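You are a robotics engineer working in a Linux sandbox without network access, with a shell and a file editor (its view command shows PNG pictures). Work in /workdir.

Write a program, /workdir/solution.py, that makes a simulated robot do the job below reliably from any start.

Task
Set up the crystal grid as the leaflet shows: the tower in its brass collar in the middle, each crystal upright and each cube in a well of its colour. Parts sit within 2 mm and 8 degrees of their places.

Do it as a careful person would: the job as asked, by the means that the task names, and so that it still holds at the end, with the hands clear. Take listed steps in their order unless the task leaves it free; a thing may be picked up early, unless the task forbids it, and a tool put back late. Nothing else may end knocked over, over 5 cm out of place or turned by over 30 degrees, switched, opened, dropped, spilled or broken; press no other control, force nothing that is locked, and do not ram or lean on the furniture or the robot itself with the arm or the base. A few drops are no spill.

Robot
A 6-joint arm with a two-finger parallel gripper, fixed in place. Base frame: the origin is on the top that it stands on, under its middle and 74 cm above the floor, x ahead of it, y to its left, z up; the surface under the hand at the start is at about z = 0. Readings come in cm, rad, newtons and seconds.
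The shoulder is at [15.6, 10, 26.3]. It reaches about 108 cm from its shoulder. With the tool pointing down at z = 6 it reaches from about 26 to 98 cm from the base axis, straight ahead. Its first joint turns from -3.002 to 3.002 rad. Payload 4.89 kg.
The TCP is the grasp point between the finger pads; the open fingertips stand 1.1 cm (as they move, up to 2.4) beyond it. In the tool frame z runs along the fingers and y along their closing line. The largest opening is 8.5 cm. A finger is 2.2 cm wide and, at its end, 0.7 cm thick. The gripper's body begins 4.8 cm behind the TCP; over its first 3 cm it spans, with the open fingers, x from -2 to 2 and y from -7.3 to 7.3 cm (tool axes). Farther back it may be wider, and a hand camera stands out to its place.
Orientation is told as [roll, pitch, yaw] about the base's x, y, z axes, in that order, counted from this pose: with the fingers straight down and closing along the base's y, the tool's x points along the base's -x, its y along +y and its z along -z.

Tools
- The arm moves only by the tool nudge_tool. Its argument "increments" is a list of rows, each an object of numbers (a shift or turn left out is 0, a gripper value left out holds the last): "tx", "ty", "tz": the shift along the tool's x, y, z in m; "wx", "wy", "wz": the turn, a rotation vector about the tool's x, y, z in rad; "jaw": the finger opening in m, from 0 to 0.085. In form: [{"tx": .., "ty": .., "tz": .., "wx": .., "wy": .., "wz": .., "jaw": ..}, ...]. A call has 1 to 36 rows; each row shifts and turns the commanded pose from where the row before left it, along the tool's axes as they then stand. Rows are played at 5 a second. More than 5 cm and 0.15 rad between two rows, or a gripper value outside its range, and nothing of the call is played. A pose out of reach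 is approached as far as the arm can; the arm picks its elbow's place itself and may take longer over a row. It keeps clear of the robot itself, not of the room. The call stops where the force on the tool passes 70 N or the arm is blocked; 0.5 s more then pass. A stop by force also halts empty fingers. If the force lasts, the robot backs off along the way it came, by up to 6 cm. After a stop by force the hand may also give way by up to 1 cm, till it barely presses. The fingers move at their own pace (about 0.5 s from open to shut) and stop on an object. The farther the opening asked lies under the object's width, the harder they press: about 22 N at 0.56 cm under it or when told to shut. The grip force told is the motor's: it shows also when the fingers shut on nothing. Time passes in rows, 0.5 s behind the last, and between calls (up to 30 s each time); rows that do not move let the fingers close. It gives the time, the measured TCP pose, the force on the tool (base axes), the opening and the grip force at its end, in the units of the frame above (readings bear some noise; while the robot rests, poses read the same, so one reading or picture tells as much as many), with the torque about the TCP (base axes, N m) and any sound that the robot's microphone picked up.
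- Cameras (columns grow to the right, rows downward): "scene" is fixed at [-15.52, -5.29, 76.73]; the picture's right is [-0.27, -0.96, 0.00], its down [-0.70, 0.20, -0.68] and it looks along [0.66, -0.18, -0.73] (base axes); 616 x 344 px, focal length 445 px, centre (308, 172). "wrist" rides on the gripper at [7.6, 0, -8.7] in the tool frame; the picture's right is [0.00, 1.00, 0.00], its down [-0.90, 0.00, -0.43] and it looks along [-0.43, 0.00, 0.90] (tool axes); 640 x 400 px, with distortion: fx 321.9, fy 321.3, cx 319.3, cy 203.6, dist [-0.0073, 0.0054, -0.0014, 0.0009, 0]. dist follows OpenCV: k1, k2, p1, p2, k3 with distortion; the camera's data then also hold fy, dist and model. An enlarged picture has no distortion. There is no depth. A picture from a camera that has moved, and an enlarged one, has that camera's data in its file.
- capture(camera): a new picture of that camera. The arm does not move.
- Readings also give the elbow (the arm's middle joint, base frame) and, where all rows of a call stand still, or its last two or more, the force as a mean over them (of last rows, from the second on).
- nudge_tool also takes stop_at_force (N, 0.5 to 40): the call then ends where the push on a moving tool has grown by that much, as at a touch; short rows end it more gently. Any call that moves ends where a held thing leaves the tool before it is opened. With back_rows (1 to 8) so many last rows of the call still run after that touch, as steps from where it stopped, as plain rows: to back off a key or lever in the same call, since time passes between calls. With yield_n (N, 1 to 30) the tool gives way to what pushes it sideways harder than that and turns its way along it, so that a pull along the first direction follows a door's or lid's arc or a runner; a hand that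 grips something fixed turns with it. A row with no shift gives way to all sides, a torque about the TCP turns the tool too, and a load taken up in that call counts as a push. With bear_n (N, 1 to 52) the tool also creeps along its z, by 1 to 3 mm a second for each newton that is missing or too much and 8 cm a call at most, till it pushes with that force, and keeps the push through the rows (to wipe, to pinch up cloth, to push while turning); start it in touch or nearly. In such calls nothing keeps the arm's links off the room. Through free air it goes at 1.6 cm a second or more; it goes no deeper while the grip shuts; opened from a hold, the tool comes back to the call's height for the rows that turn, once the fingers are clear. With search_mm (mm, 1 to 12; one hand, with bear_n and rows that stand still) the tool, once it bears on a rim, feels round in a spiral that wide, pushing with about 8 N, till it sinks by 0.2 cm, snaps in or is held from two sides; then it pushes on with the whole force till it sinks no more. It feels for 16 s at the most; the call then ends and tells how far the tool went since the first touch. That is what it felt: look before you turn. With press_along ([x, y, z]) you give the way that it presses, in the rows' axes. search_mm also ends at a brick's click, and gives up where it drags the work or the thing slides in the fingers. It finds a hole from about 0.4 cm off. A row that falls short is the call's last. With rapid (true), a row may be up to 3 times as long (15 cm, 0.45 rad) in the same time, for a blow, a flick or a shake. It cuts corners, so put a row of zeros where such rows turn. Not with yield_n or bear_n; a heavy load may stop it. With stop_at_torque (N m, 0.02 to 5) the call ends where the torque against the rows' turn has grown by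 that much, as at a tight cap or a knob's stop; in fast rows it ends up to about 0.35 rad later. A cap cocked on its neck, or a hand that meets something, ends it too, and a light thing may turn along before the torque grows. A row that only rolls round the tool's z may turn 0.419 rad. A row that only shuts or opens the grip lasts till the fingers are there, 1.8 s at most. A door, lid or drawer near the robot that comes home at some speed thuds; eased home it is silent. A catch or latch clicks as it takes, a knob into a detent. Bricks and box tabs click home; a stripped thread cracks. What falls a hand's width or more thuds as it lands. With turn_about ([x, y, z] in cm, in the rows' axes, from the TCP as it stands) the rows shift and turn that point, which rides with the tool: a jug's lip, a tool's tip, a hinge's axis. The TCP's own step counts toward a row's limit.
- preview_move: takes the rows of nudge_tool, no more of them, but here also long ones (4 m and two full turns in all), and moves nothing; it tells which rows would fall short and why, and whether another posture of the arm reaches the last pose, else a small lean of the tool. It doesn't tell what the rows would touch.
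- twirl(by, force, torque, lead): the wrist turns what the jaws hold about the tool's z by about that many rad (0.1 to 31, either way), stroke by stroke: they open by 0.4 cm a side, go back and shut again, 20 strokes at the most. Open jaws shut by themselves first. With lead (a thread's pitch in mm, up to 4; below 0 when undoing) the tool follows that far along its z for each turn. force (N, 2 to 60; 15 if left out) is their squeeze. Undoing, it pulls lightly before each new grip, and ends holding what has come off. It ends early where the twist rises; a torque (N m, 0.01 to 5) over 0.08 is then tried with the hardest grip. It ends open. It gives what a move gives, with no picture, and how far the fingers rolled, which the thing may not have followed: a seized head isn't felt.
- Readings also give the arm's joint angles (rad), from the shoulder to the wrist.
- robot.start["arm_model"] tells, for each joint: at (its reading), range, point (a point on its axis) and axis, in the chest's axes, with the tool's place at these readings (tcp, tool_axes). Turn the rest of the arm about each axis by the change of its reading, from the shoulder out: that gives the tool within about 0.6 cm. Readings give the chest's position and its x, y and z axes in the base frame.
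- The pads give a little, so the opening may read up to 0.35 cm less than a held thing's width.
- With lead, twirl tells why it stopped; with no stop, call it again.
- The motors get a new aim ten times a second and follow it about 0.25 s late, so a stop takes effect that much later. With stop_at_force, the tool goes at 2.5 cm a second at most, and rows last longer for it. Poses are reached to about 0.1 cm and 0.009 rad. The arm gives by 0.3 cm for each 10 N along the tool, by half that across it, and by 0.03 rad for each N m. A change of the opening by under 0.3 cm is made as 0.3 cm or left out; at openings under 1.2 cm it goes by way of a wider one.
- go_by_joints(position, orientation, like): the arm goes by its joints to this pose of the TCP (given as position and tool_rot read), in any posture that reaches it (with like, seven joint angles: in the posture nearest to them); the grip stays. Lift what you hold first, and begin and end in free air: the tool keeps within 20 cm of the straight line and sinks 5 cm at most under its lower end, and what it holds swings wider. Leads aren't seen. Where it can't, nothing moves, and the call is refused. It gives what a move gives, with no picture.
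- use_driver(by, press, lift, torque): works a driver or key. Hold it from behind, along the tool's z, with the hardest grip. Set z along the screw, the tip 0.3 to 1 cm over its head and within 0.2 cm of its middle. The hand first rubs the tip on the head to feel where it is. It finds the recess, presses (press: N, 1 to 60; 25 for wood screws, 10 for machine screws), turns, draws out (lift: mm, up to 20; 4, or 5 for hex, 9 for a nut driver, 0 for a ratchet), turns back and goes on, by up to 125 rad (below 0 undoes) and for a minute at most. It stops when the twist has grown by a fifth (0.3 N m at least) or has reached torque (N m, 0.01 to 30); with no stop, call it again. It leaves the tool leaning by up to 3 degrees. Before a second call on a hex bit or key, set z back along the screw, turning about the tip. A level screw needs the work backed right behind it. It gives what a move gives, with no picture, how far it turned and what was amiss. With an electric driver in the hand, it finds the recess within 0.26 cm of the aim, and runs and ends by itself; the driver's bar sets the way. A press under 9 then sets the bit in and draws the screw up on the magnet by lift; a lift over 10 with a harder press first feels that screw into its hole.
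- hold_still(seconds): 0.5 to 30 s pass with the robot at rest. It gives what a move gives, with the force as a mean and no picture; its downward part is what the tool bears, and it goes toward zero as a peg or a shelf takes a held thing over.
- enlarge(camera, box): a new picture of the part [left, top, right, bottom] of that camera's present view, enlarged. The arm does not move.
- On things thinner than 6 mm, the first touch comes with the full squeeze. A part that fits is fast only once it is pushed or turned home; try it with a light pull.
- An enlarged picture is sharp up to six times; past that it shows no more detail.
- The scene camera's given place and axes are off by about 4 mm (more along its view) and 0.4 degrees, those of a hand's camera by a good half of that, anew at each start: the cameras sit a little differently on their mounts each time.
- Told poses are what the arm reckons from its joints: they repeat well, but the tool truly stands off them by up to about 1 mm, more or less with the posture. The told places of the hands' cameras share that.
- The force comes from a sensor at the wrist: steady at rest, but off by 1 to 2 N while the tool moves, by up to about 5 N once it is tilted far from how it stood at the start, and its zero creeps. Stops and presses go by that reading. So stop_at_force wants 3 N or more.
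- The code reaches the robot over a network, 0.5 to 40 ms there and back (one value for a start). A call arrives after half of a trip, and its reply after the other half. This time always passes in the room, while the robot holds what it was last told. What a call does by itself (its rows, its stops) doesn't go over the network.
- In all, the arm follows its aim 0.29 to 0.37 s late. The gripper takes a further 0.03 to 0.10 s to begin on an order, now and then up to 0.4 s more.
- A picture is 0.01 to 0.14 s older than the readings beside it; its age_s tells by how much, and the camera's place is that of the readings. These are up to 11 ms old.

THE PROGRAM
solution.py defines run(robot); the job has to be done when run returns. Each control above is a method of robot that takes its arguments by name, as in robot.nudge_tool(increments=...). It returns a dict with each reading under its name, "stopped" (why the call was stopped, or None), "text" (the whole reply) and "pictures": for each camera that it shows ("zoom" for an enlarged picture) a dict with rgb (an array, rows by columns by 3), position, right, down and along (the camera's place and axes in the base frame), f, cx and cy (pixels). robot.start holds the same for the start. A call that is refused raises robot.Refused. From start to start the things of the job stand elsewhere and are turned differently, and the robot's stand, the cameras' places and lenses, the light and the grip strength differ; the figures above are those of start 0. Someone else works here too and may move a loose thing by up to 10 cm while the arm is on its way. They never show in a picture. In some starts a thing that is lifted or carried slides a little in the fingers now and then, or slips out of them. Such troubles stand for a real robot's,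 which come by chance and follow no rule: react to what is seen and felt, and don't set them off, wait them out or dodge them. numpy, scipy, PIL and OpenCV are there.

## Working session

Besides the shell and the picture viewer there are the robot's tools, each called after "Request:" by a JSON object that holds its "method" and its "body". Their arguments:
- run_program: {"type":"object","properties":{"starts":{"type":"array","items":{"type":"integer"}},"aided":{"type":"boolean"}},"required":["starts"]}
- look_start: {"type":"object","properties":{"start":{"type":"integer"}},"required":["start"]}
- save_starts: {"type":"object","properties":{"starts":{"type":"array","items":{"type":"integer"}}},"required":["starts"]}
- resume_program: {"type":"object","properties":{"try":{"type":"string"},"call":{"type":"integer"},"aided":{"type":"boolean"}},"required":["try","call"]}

Start 0 reads:
clock: 0.0
position: [53.52, -27.1, 29.14]
tool_rot: [-0.001, 0.0, 0.0]
ft_force: [0.0, 0.0, 0.0]
moment: [0.0, 0.0, 0.0]
grip_width: 8.53
grip_force: 0.0
joint angles: [-0.764, 0.161, 0.0, 1.801, 1.962, 1.573, -0.764]
elbow: [11.4, -4.2, 68.29]
chest position: [-0.01, -0.01, 26.3]
chest axes: [[1.0, 0.0, 0.0], [0.0, 1.0, 0.0], [0.0, 0.0, 1.0]]
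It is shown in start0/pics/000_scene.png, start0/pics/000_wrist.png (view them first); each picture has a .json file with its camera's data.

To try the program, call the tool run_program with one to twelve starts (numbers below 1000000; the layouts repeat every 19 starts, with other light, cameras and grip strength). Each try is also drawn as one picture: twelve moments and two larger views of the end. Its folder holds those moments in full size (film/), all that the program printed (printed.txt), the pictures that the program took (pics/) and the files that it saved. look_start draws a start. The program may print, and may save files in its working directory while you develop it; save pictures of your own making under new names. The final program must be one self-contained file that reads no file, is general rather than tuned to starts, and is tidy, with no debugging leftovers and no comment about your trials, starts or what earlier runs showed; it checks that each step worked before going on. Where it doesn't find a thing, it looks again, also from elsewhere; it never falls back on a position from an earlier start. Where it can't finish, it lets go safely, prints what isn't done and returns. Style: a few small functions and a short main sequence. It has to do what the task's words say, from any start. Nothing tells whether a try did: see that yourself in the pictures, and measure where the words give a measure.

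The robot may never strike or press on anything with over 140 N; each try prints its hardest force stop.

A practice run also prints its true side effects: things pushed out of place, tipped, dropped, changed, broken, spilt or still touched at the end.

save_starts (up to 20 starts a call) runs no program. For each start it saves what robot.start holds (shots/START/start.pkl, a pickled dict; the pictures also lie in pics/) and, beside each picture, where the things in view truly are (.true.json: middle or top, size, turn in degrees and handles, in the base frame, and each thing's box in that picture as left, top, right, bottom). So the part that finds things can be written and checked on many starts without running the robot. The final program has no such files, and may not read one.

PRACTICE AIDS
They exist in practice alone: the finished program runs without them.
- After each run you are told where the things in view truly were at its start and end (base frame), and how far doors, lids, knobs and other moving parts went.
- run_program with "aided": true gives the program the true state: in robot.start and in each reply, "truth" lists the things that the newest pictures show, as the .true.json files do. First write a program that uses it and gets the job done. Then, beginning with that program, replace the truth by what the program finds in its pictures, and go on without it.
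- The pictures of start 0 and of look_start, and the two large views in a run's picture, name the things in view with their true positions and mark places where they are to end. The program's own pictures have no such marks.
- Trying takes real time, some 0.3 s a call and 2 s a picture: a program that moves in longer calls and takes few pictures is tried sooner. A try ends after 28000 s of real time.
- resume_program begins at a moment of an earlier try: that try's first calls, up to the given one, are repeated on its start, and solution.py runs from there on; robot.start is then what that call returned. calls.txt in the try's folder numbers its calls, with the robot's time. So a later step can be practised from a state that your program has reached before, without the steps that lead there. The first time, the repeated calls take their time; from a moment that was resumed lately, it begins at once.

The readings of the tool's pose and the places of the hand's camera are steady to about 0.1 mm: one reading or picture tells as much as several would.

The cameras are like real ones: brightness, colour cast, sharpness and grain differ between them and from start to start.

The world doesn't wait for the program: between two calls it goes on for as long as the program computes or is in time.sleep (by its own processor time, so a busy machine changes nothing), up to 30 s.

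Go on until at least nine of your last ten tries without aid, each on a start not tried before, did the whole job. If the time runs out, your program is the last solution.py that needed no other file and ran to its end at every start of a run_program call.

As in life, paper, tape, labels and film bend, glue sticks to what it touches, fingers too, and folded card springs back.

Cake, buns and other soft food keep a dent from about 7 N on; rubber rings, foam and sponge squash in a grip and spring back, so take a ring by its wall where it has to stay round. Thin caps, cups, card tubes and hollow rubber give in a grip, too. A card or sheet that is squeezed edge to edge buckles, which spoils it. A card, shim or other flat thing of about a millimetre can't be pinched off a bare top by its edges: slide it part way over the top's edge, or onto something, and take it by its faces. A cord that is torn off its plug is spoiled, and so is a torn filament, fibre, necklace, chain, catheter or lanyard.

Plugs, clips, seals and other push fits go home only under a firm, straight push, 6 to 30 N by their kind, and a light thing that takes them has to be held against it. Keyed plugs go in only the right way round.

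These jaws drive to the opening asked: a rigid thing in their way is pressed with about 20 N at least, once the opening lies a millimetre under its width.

```bash
cd /workdir; ls -laR . | head -50; cat start0/pics/*.json; nproc; python3 -c "import cv2, scipy, numpy; print(cv2.__version__, scipy.__version__, numpy.__version__)"
```

```text
.:
total 16
drwxr-xr-x  4 agent agent 4096 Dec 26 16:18 .
drwxr-xr-x 22 root  root  4096 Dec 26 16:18 ..
drwxr-xr-x  2 agent agent 4096 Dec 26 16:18 pics
drwxr-xr-x  3 agent agent 4096 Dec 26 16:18 start0

./pics:
total 8
drwxr-xr-x 2 agent agent 4096 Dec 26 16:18 .
drwxr-xr-x 4 agent agent 4096 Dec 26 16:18 ..

./start0:
total 12
drwxr-xr-x 3 agent agent 4096 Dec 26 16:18 .
drwxr-xr-x 4 agent agent 4096 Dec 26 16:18 ..
drwxr-xr-x 2 agent agent 4096 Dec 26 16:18 pics

./start0/pics:
total 688
drwxr-xr-x 2 agent agent   4096 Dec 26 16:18 .
drwxr-xr-x 3 agent agent   4096 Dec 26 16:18 ..
-rw-r--r-- 1 agent agent    197 Jan  1  1970 000_scene.json
-rw-r--r-- 1 agent agent 307979 Jan  1  1970 000_scene.png
-rw-r--r-- 1 agent agent    273 Jan  1  1970 000_wrist.json
-rw-r--r-- 1 agent agent 374061 Jan  1  1970 000_wrist.png
{"position": [-15.52, -5.29, 76.73], "right": [-0.2684, -0.9633, 0.0], "down": [-0.7049, 0.1964, -0.6816], "along": [0.6565, -0.1829, -0.7318], "f": 444.6, "cx": 308.0, "cy": 172.0, "age_s": 0.032}{"position": [45.96, -27.02, 37.86], "right": [0.0003, 1.0, -0.0011], "down": [0.9031, 0.0001, 0.4294], "along": [0.4294, -0.0011, -0.9031], "f": 321.9, "cx": 319.3, "cy": 203.6, "fy": 321.3, "dist": [-0.0073, 0.0054, -0.0014, 0.0009, 0], "model": "radial", "age_s": 0.044}2
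4.12.0 1.16.1 2.3.5
```

View /workdir/start0/pics/000_scene.png

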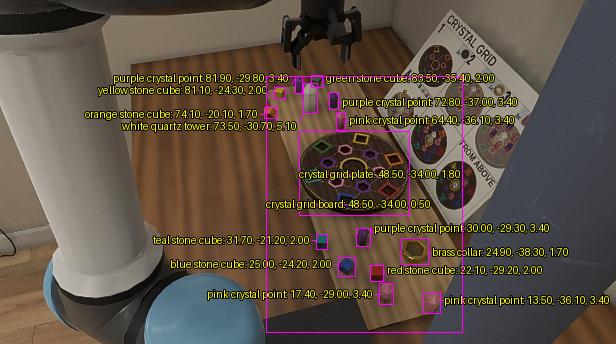

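View /workdir/start0/pics/000_wrist.png

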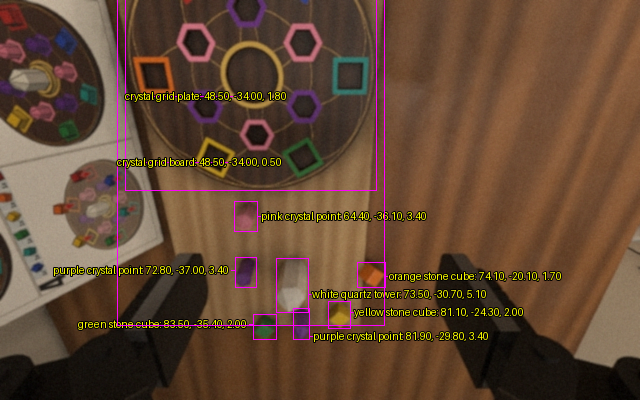

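Request:
{"method": "save_starts", "body": {"starts": [0,1,2,3,4,5,6,7,8,9,10,11,12,13,14,15,16,17,18]}}

```text
shots/0: start.pkl, pics/000_scene.true.json, pics/000_wrist.true.json
shots/1: start.pkl, pics/000_scene.true.json, pics/000_wrist.true.json
shots/2: start.pkl, pics/000_scene.true.json, pics/000_wrist.true.json
shots/3: start.pkl, pics/000_scene.true.json, pics/000_wrist.true.json
shots/4: start.pkl, pics/000_scene.true.json, pics/000_wrist.true.json
shots/5: start.pkl, pics/000_scene.true.json, pics/000_wrist.true.json
shots/6: start.pkl, pics/000_scene.true.json, pics/000_wrist.true.json
shots/7: start.pkl, pics/000_scene.true.json, pics/000_wrist.true.json
shots/8: start.pkl, pics/000_scene.true.json, pics/000_wrist.true.json
shots/9: start.pkl, pics/000_scene.true.json, pics/000_wrist.true.json
shots/10: start.pkl, pics/000_scene.true.json, pics/000_wrist.true.json
shots/11: start.pkl, pics/000_scene.true.json, pics/000_wrist.true.json
shots/12: start.pkl, pics/000_scene.true.json, pics/000_wrist.true.json
shots/13: start.pkl, pics/000_scene.true.json, pics/000_wrist.true.json
shots/14: start.pkl, pics/000_scene.true.json, pics/000_wrist.true.json
shots/15: start.pkl, pics/000_scene.true.json, pics/000_wrist.true.json
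shots/16: start.pkl, pics/000_scene.true.json, pics/000_wrist.true.json
shots/17: start.pkl, pics/000_scene.true.json, pics/000_wrist.true.json
shots/18: start.pkl, pics/000_scene.true.json, pics/000_wrist.true.json
```

```bash
cd /workdir; ls -R shots/0; cat shots/0/pics/000_scene.true.json; echo; python3 -c "
import pickle
d=pickle.load(open('shots/0/start.pkl','rb'))
for k,v in d.items():
    if k=='pictures':
        for c,p in v.items():
            print(c,{a:(b if a!='rgb' else b.shape) for a,b in p.items()})
    else: print(k,':',v)
"
```

```text
shots/0:
pics
start.pkl

shots/0/pics:
000_scene.json
000_scene.png
000_scene.true.json
000_wrist.json
000_wrist.png
000_wrist.true.json
{"time_s": 0.0, "things": [{"name": "brass collar", "centre": [24.9, -38.3, 1.7], "size": [5.0, 5.0, 1.6], "yaw": -12.0, "tilt": 0, "foot_top_z": [0.9, 2.5], "box": [401, 238, 428, 264]}, {"name": "white quartz tower", "centre": [73.5, -30.7, 5.1], "size": [3.2, 3.7, 8.4], "yaw": -58.0, "tilt": 0, "foot_top_z": [0.9, 9.3], "box": [303, 83, 317, 113]}, {"name": "purple crystal point", "centre": [30.0, -29.3, 3.4], "size": [2.0, 2.3, 4.9], "yaw": 45.0, "tilt": 0, "foot_top_z": [0.9, 5.8], "box": [356, 228, 370, 246]}, {"name": "pink crystal point", "centre": [17.4, -29.0, 3.4], "size": [2.0, 2.3, 4.9], "yaw": 130.0, "tilt": 0, "foot_top_z": [0.9, 5.8], "box": [379, 283, 393, 304]}, {"name": "purple crystal point", "centre": [81.9, -29.8, 3.4], "size": [2.0, 2.3, 4.9], "yaw": 14.0, "tilt": 0, "foot_top_z": [0.9, 5.8], "box": [295, 76, 302, 93]}, {"name": "pink crystal point", "centre": [64.4, -36.1, 3.4], "size": [2.0, 2.3, 4.9], "yaw": 137.0, "tilt": 0, "foot_top_z": [0.9, 5.8], "box": [336, 112, 345, 130]}, {"name": "purple crystal point", "centre": [72.8, -37.0, 3.4], "size": [2.0, 2.3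, 4.9], "yaw": 82.0, "tilt": 0, "foot_top_z": [0.9, 5.8], "box": [329, 92, 338, 109]}, {"name": "pink crystal point", "centre": [13.5, -36.1, 3.4], "size": [2.0, 2.3, 4.9], "yaw": 145.0, "tilt": 0, "foot_top_z": [0.9, 5.8], "box": [423, 292, 440, 313]}, {"name": "red stone cube", "centre": [22.1, -29.2, 2.0], "size": [2.2, 2.2, 2.2], "yaw": 159.0, "tilt": 0, "foot_top_z": [0.9, 3.1], "box": [370, 265, 383, 281]}, {"name": "orange stone cube", "centre": [74.1, -20.1, 1.7], "size": [2.2, 2.2, 2.2], "yaw": -135.0, "tilt": 30, "foot_top_z": [-0.1, 3.4], "box": [264, 107, 277, 118]}, {"name": "yellow stone cube", "centre": [81.1, -24.3, 2.0], "size": [2.2, 2.2, 2.2], "yaw": 51.0, "tilt": 0, "foot_top_z": [0.9, 3.1], "box": [274, 87, 285, 99]}, {"name": "green stone cube", "centre": [83.5, -35.4, 2.0], "size": [2.2, 2.2, 2.2], "yaw": -40.0, "tilt": 0, "foot_top_z": [0.9, 3.1], "box": [311, 75, 322, 87]}, {"name": "teal stone cube", "centre": [31.7, -21.2, 2.0], "size": [2.2, 2.2, 2.2], "yaw": 73.0, "tilt": 0, "foot_top_z": [0.9, 3.1], "box": [316, 234, 327, 249]}, {"name": "blue stone cube", "centre": [25.0, -24.2, 2.0], "size": [2.2, 2.2, 2.2], "yaw": -145.0, "tilt": 0, "foot_top_z": [0.9, 3.1], "box": [338, 257, 355, 276]}, {"name": "crystal grid plate", "centre": [48.5, -34.0, 1.8], "size": [24.8, 24.8, 1.8], "yaw": 180.0, "tilt": 0, "foot_top_z": [0.9, 2.7], "box": [299, 131, 409, 215]}, {"name": "crystal grid board", "centre": [48.5, -34.0, 0.5], "size": [72.0, 26.0, 0.9], "yaw": 180.0, "tilt": 0, "foot_top_z": [0.0, 0.9], "box": [266, 76, 462, 332]}]}
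stopped : None
text : clock: 0.0
position: [53.52, -27.1, 29.14]
tool_rot: [-0.001, 0.0, 0.0]
ft_force: [0.0, 0.0, 0.0]
moment: [0.0, 0.0, 0.0]
grip_width: 8.53
grip_force: 0.0
joint angles: [-0.764, 0.161, 0.0, 1.801, 1.962, 1.573, -0.764]
elbow: [11.4, -4.2, 68.29]
chest position: [-0.01, -0.01, 26.3]
chest axes: [[1.0, 0.0, 0.0], [0.0, 1.0, 0.0], [0.0, 0.0, 1.0]]
clock : 0.0
position : [53.52, -27.1, 29.14]
tool_rot : [-0.001, 0.0, 0.0]
ft_force : [0.0, 0.0, 0.0]
moment : [0.0, 0.0, 0.0]
grip_width : 8.53
grip_force : 0.0
joint angles : [-0.764, 0.161, 0.0, 1.801, 1.962, 1.573, -0.764]
elbow : [11.4, -4.2, 68.29]
chest position : [-0.01, -0.01, 26.3]
chest axes : [[1.0, 0.0, 0.0], [0.0, 1.0, 0.0], [0.0, 0.0, 1.0]]
scene {'position': array([-15.52,  -5.29,  76.73]), 'right': array([-0.2684, -0.9633,  0.    ]), 'down': array([-0.7049,  0.1964, -0.6816]), 'along': array([ 0.6565, -0.1829, -0.7318]), 'f': 444.6, 'cx': 308.0, 'cy': 172.0, 'age_s': 0.032, 'rgb': (344, 616, 3)}
wrist {'position': array([ 45.96, -27.02,  37.86]), 'right': array([ 3.0e-04,  1.0e+00, -1.1e-03]), 'down': array([9.031e-01, 1.000e-04, 4.294e-01]), 'along': array([ 0.4294, -0.0011, -0.9031]), 'f': 321.9, 'cx': 319.3, 'cy': 203.6, 'fy': 321.3, 'dist': array([-0.0073,  0.0054, -0.0014,  0.0009,  0.    ]), 'model': 'radial', 'age_s': 0.044, 'rgb': (400, 640, 3)}
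arm_model : {'at': [-0.76515, 0.16057, 0.0, 1.80101, 1.9621, 1.57202, -0.7648], 'range': [[-2.96706, 2.96706], [-1.65806, 1.95477], [0.0, 0.0], [0.03491, 2.86234], [-1.15192, 4.76475], [-2.96706, 2.96706], [-3.05433, 3.05433]], 'point': [[6.0, 0.0, 0.0], [15.56, 9.95, 0.0], [15.56, 9.95, 0.0], [11.39, -4.2, 41.96], [37.53, -29.31, 27.02], [46.33, -20.15, 27.02], [53.53, -27.08, 17.02]], 'axis': [[0.0, 0.0, 1.0], [0.6926, 0.7213, 0.0], [0.0, 0.0, 0.0], [0.6926, 0.7213, 0.0], [-0.6926, -0.7213, 0.0], [-0.7213, 0.6926, -0.0004], [-0.0005, -0.0011, -1.0]], 'slides': [False, False, False, False, False, False, False], 'tcp': [53.53, -27.1, 2.82], 'tool_axes': [[-1.0, 0.0004, 0.0005], [0.0004, 1.0, -0.0011], [-0.0005, -0.0011, -1.0]]}
```

```bash
cd /workdir; mkdir -p view; python3 -c "
import pickle, numpy as np, cv2
ims=[];ws=[]
for s in range(19):
    d=pickle.load(open(f'shots/{s}/start.pkl','rb'))
    a=d['pictures']['scene']['rgb'].copy(); b=d['pictures']['wrist']['rgb'].copy()
    print(s,a.shape,b.shape,d['position'],d['tool_rot'],d['pictures']['scene']['position'],d['pictures']['scene']['f'],d['pictures']['wrist']['f'], d['chest position'] if 'chest position' in d else '')
    a=cv2.resize(a,(616,344));b=cv2.resize(b,(616,385))
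    cv2.putText(a,str(s),(5,25),0,1,(255,255,0),2);cv2.putText(b,str(s),(5,25),0,1,(255,255,0),2)
    ims.append(a);ws.append(b)
ims.append(ims[0]*0);ws.append(ws[0]*0)
ims.append(ims[0]*0);ws.append(ws[0]*0)
for n,l in (('scene',ims),('wrist',ws)):
    g=np.vstack([np.hstack(l[i*3:i*3+3]) for i in range(4)]); cv2.imwrite(f'view/{n}_a.png',g[...,::-1])
    g=np.vstack([np.hstack(l[i*3:i*3+3]) for i in range(4,7)]); cv2.imwrite(f'view/{n}_b.png',g[...,::-1])
"
```

```text
0 (344, 616, 3) (400, 640, 3) [53.52, -27.1, 29.14] [-0.001, 0.0, 0.0] [-15.52  -5.29  76.73] 444.6 321.9 [-0.01, -0.01, 26.3]
1 (344, 616, 3) (400, 640, 3) [12.0, -47.61, 29.3] [0.0, 0.0, 0.0] [ 44.46  -5.09 108.61] 472.6 321.9 [0.0, -0.01, 26.28]
2 (344, 616, 3) (400, 640, 3) [28.42, -38.68, 30.37] [-0.002, 0.0, 0.0] [ 58.21  -5.3  109.48] 380.2 321.9 [0.01, -0.02, 26.3]
3 (344, 616, 3) (400, 640, 3) [62.19, -1.35, 32.11] [0.0, 0.0, 0.0] [-58.93  19.98  66.94] 472.6 321.9 [-0.0, 0.02, 26.32]
4 (344, 616, 3) (400, 640, 3) [52.07, 15.44, 29.43] [0.0, 0.0, 0.0] [ 27.06  62.87 132.48] 472.6 321.9 [-0.01, 0.01, 26.3]
5 (344, 616, 3) (400, 640, 3) [50.61, -9.1, 34.28] [0.0, 0.0, 0.0] [ 73.34  -2.65 101.45] 381.2 321.9 [0.01, -0.01, 26.31]
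6 (344, 616, 3) (400, 640, 3) [47.46, -32.71, 31.22] [0.0, 0.002, 0.0] [-31.93 -94.98  64.17] 472.6 321.9 [-0.01, 0.01, 26.3]
7 (344, 616, 3) (400, 640, 3) [16.51, -50.4, 29.49] [0.0, 0.0, 0.0] [ 59.44   9.97 101.42] 394.1 321.9 [-0.0, -0.0, 26.3]
8 (344, 616, 3) (400, 640, 3) [49.97, -20.09, 34.87] [-0.002, 0.0, 0.0] [-17.48  12.67  64.55] 470.4 321.9 [0.02, -0.01, 26.29]
9 (344, 616, 3) (400, 640, 3) [58.91, -22.76, 34.06] [0.0, -0.002, 0.004] [-38.26 -40.31  31.66] 465.4 321.9 [0.0, 0.01, 26.31]
10 (344, 616, 3) (400, 640, 3) [52.21, 25.11, 28.51] [0.001, 0.0, 0.0] [-31.92 -43.52  40.03] 437.6 321.9 [0.0, -0.01, 26.32]
11 (344, 616, 3) (400, 640, 3) [31.66, -46.13, 32.62] [0.0, 0.0, 0.002] [ 42.05  -2.07 102.42] 458.1 321.9 [0.01, 0.0, 26.29]
12 (344, 616, 3) (400, 640, 3) [23.25, -52.4, 27.18] [0.0, -0.002, 0.0] [ 26.7   -7.45 102.44] 412.2 321.9 [-0.01, 0.02, 26.3]
13 (344, 616, 3) (400, 640, 3) [27.39, -39.51, 27.8] [0.0, 0.0, 0.0] [ -7.18 -90.08  51.13] 457.4 321.9 [-0.0, 0.01, 26.3]
14 (344, 616, 3) (400, 640, 3) [58.63, -8.39, 25.86] [0.0, 0.0, 0.0] [ 38.42  -9.98 106.1 ] 472.6 321.9 [0.01, -0.01, 26.3]
15 (344, 616, 3) (400, 640, 3) [47.08, 7.04, 35.98] [0.0, 0.0, -0.002] [ 51.75  -0.55 104.91] 423.0 321.9 [-0.0, -0.01, 26.3]
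16 (344, 616, 3) (400, 640, 3) [38.4, 34.96, 32.61] [0.0, 0.0, 0.0] [ 35.08 -75.56  36.77] 472.6 321.9 [-0.01, 0.0, 26.3]
17 (344, 616, 3) (400, 640, 3) [23.18, -43.64, 29.65] [0.002, 0.0, 0.0] [ 48.21  -3.12 106.45] 472.6 321.9 [0.03, -0.01, 26.31]
18 (344, 616, 3) (400, 640, 3) [38.86, 35.35, 31.91] [0.0, 0.0, 0.0] [ 52.81 -66.85  41.14] 472.6 321.9 [-0.01, 0.01, 26.28]
```

View /workdir/view/scene_a.png

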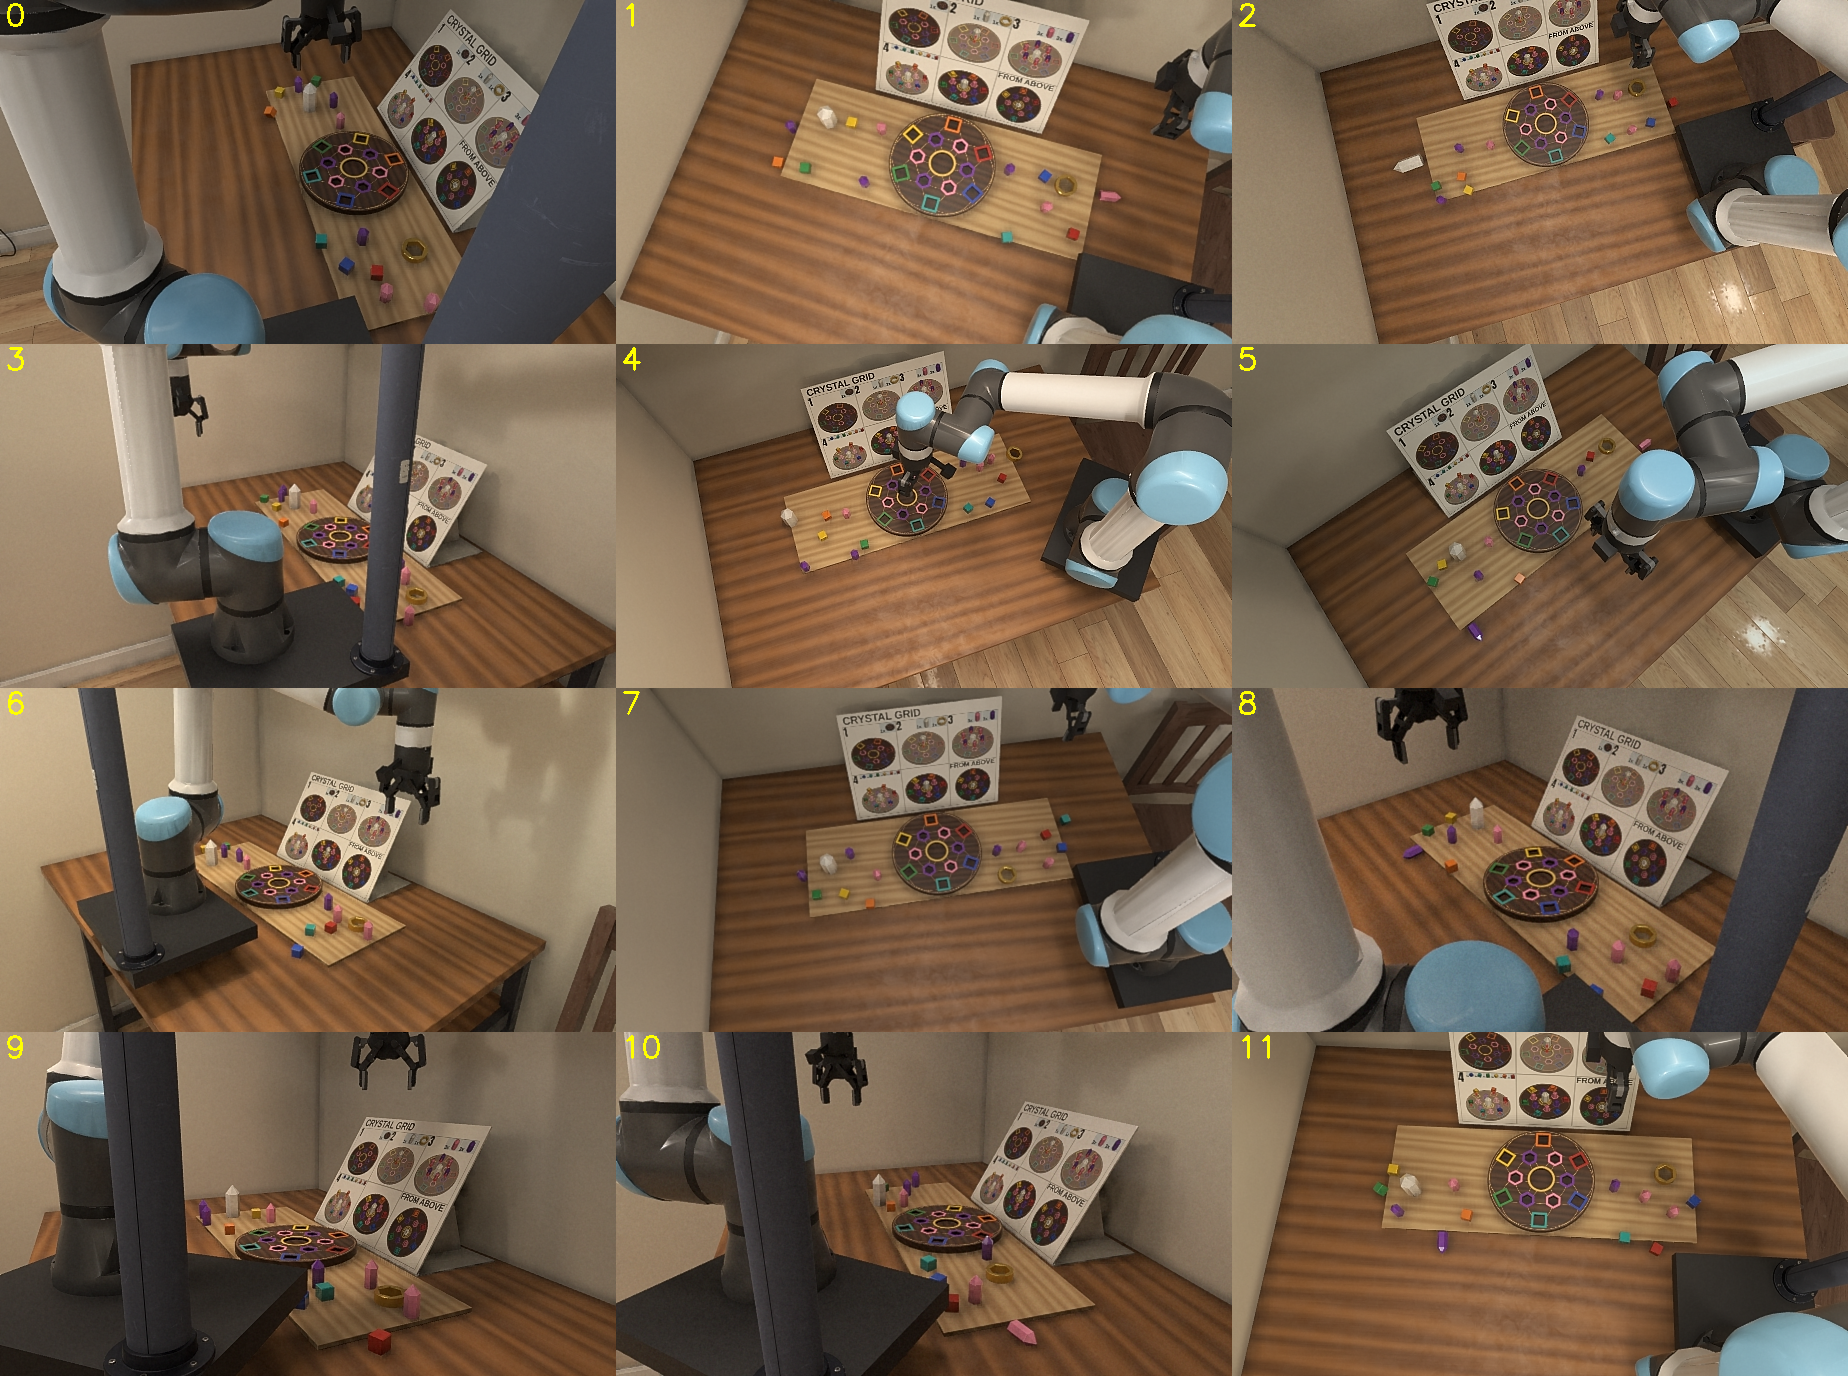

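View /workdir/view/wrist_a.png

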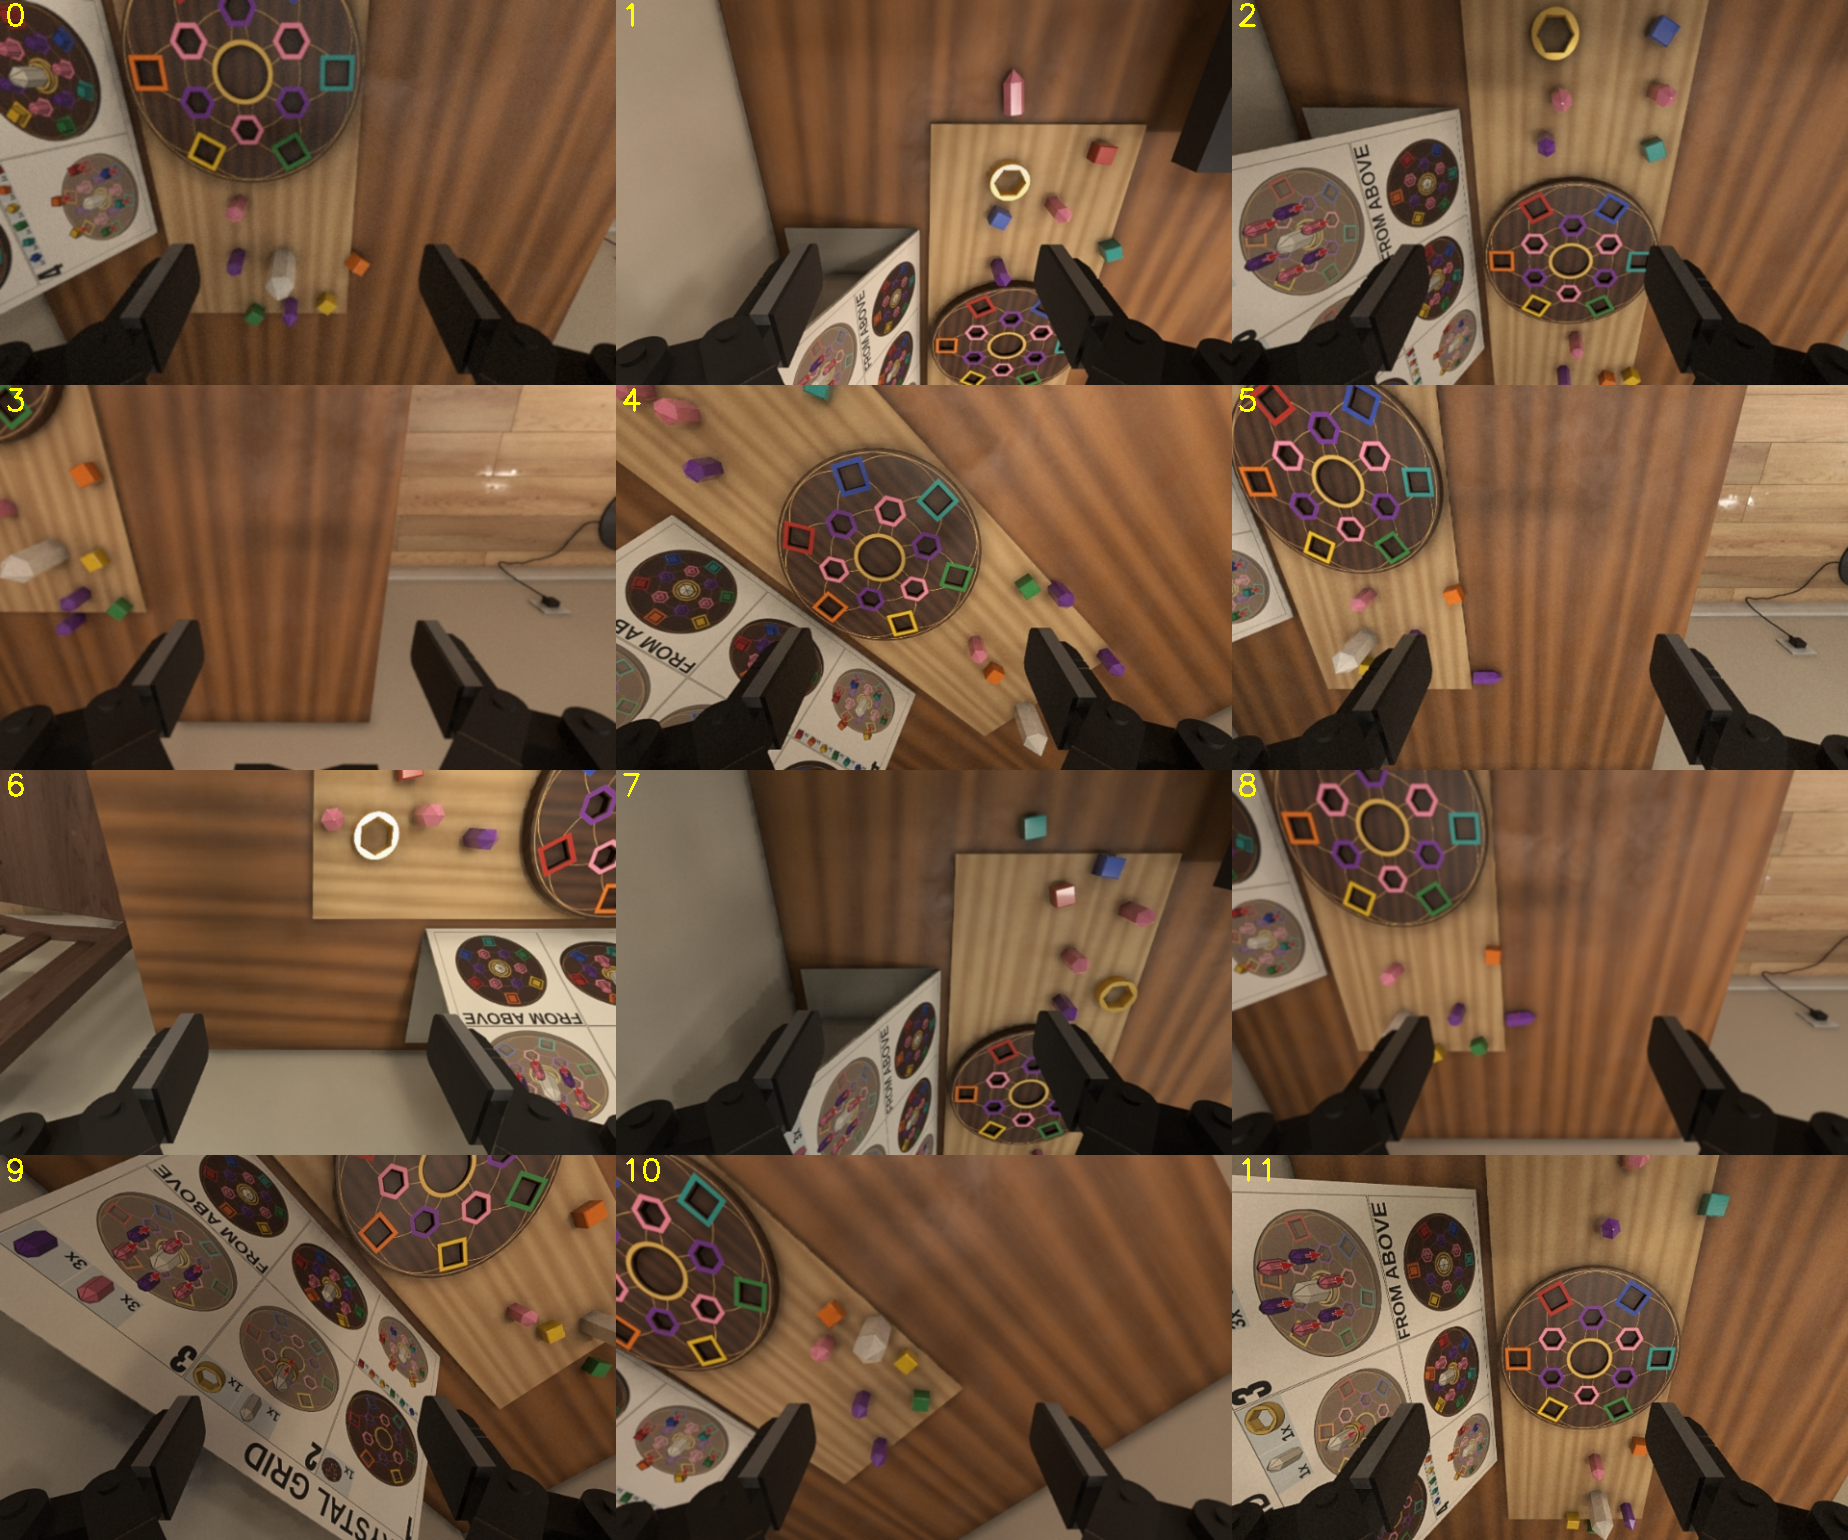

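View /workdir/view/scene_b.png

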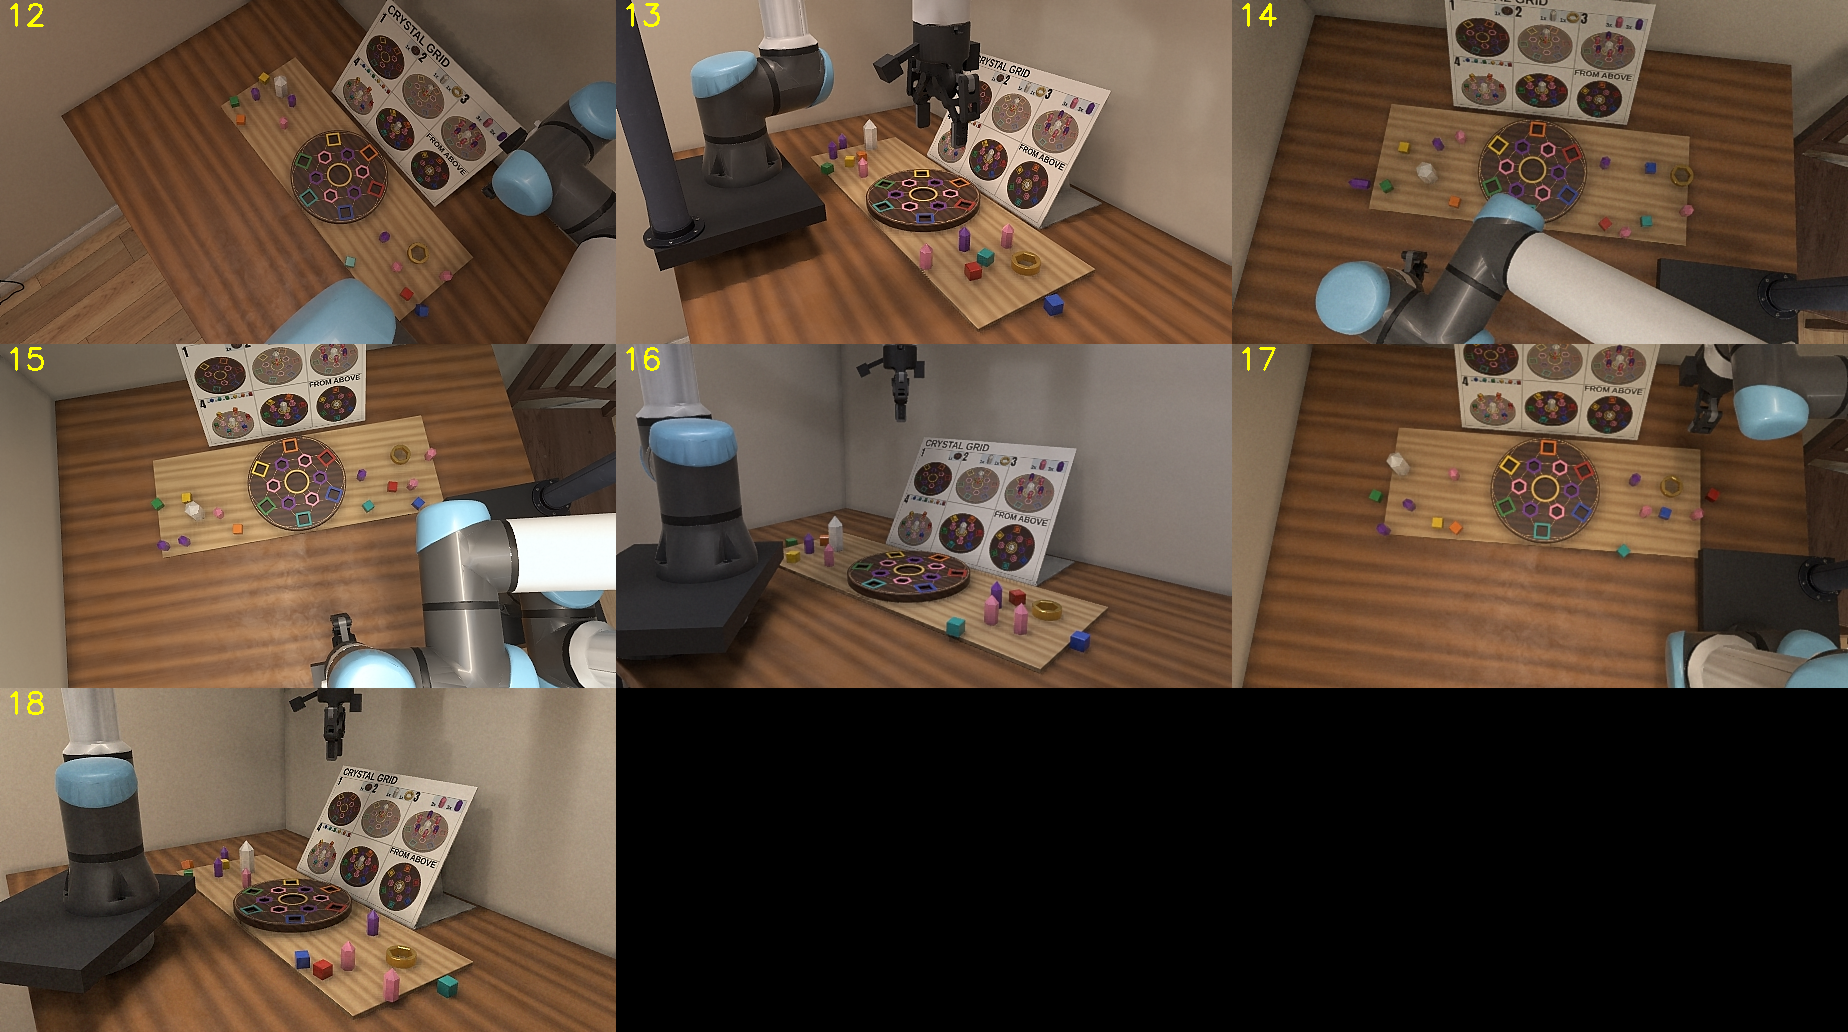

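View /workdir/view/wrist_b.png

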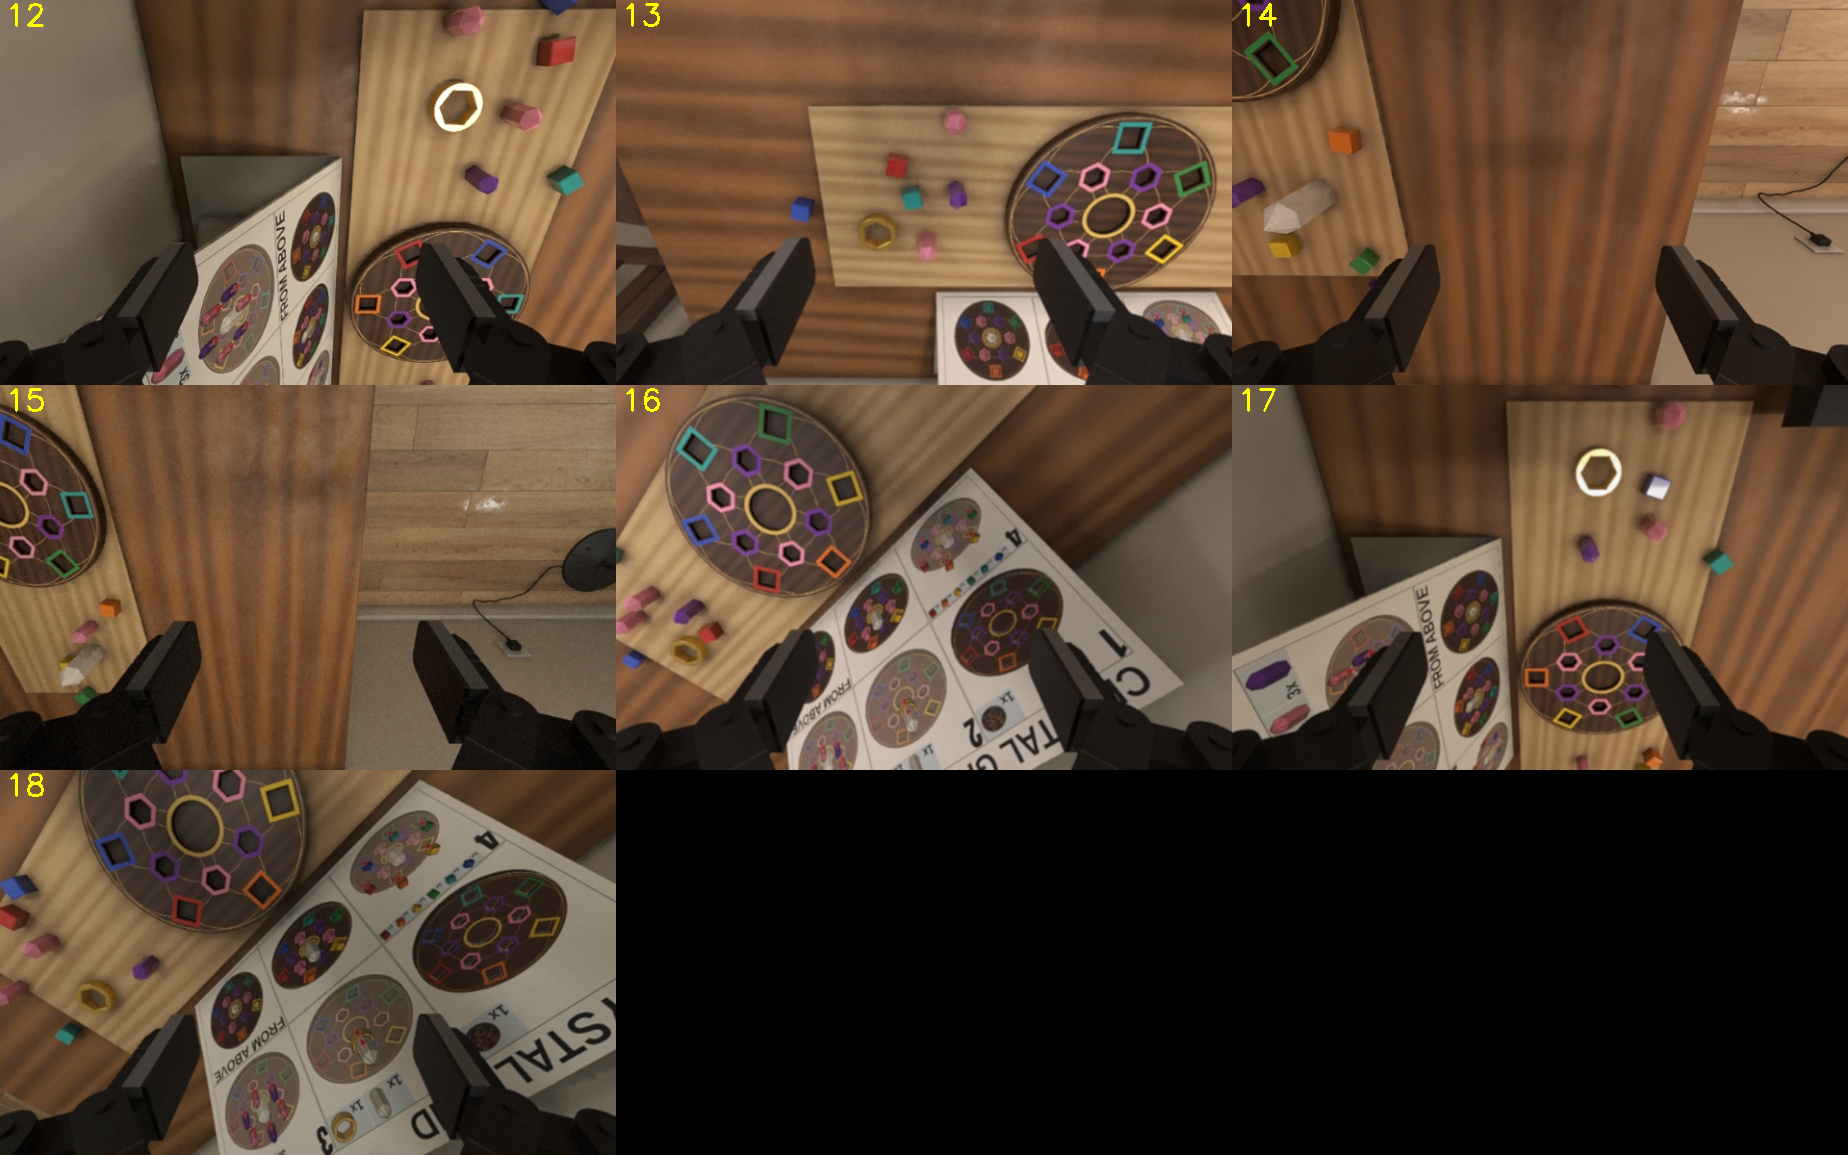

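```bash
cd /workdir; python3 -c "
import json, numpy as np
for s in range(19):
    T={}
    for c in ('scene','wrist'):
        for t in json.load(open(f'shots/{s}/pics/000_{c}.true.json'))['things']:
            T[(t['name'],tuple(t['centre']))]=t
    T=list(T.values())
    b=[t for t in T if 'board' in t['name']][0]; p=[t for t in T if 'plate' in t['name']][0]
    print('==',s,len(T),'board',b['centre'],b['yaw'],b['size'],'plate',p['centre'],p['yaw'],p['size'])
    a=np.radians(b['yaw']);R=np.array([[np.cos(a),-np.sin(a)],[np.sin(a),np.cos(a)]])
    print('   base in board frame',np.round(R.T@(-np.array(b['centre'][:2])),1))
    for t in T:
        if t in (b,p): continue
        l=R.T@(np.array(t['centre'][:2])-b['centre'][:2])
        print('   %-22s'%t['name'],t['centre'],'r=%.0f'%np.hypot(*t['centre'][:2]),'loc',np.round(l,1),t['size'],'yaw',t['yaw'],'tilt',t['tilt'],t['foot_top_z'], '***' if t['tilt'] else '', [k for k in t if k not in ('name','centre','size','yaw','tilt','foot_top_z','box')] or '')
" > view/truth.txt; grep -E "==|base|\*\*\*" view/truth.txt
```

```text
== 0 16 board [48.5, -34.0, 0.5] 180.0 [72.0, 26.0, 0.9] plate [48.5, -34.0, 1.8] 180.0 [24.8, 24.8, 1.8]
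   base in board frame [ 48.5 -34. ]
   orange stone cube      [74.1, -20.1, 1.7] r=77 loc [-25.6 -13.9] [2.2, 2.2, 2.2] yaw -135.0 tilt 30 [-0.1, 3.4] *** Traceback (most recent call last):
  File "<string>", line 9, in <module>
    b=[t for t in T if 'board' in t['name']][0]; p=[t for t in T if 'plate' in t['name']][0]
      ~~~~~~~~~~~~~~~~~~~~~~~~~~~~~~~~~~~~~~^^^
IndexError: list index out of range
```

```bash
cd /workdir; cat > tab.py <<'E'
import json, numpy as np
for s in range(19):
    T={}
    for c in ('scene','wrist'):
        for t in json.load(open(f'shots/{s}/pics/000_{c}.true.json'))['things']:
            T[(t['name'],tuple(t['centre']))]=t
    T=list(T.values())
    b=[t for t in T if 'board' in t['name']]; p=[t for t in T if 'plate' in t['name']][0]
    b=b[0] if b else p
    print('==',s,len(T),'board',b['centre'],b['yaw'],b['size'],'plate',p['centre'],p['yaw'],p['size'])
    a=np.radians(b['yaw']);R=np.array([[np.cos(a),-np.sin(a)],[np.sin(a),np.cos(a)]])
    print('   base in board frame',np.round(R.T@(-np.array(b['centre'][:2])),1))
    for t in T:
        if t in (b,p): continue
        l=R.T@(np.array(t['centre'][:2])-b['centre'][:2])
        print('   %-22s'%t['name'],t['centre'],'r=%.0f'%np.hypot(*t['centre'][:2]),'loc',np.round(l,1),t['size'],'yaw',t['yaw'],'tilt',t['tilt'],t['foot_top_z'], '***' if t['tilt'] else '', [k for k in t if k not in ('name','centre','size','yaw','tilt','foot_top_z','box')] or '')
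E
python3 tab.py > view/truth.txt; grep -E "==|base|\*\*\*" view/truth.txt
```

```text
== 0 16 board [48.5, -34.0, 0.5] 180.0 [72.0, 26.0, 0.9] plate [48.5, -34.0, 1.8] 180.0 [24.8, 24.8, 1.8]
   base in board frame [ 48.5 -34. ]
   orange stone cube      [74.1, -20.1, 1.7] r=77 loc [-25.6 -13.9] [2.2, 2.2, 2.2] yaw -135.0 tilt 30 [-0.1, 3.4] *** Traceback (most recent call last):
  File "/workdir/tab.py", line 8, in <module>
    b=[t for t in T if 'board' in t['name']]; p=[t for t in T if 'plate' in t['name']][0]
                                                ~~~~~~~~~~~~~~~~~~~~~~~~~~~~~~~~~~~~~~^^^
IndexError: list index out of range
```

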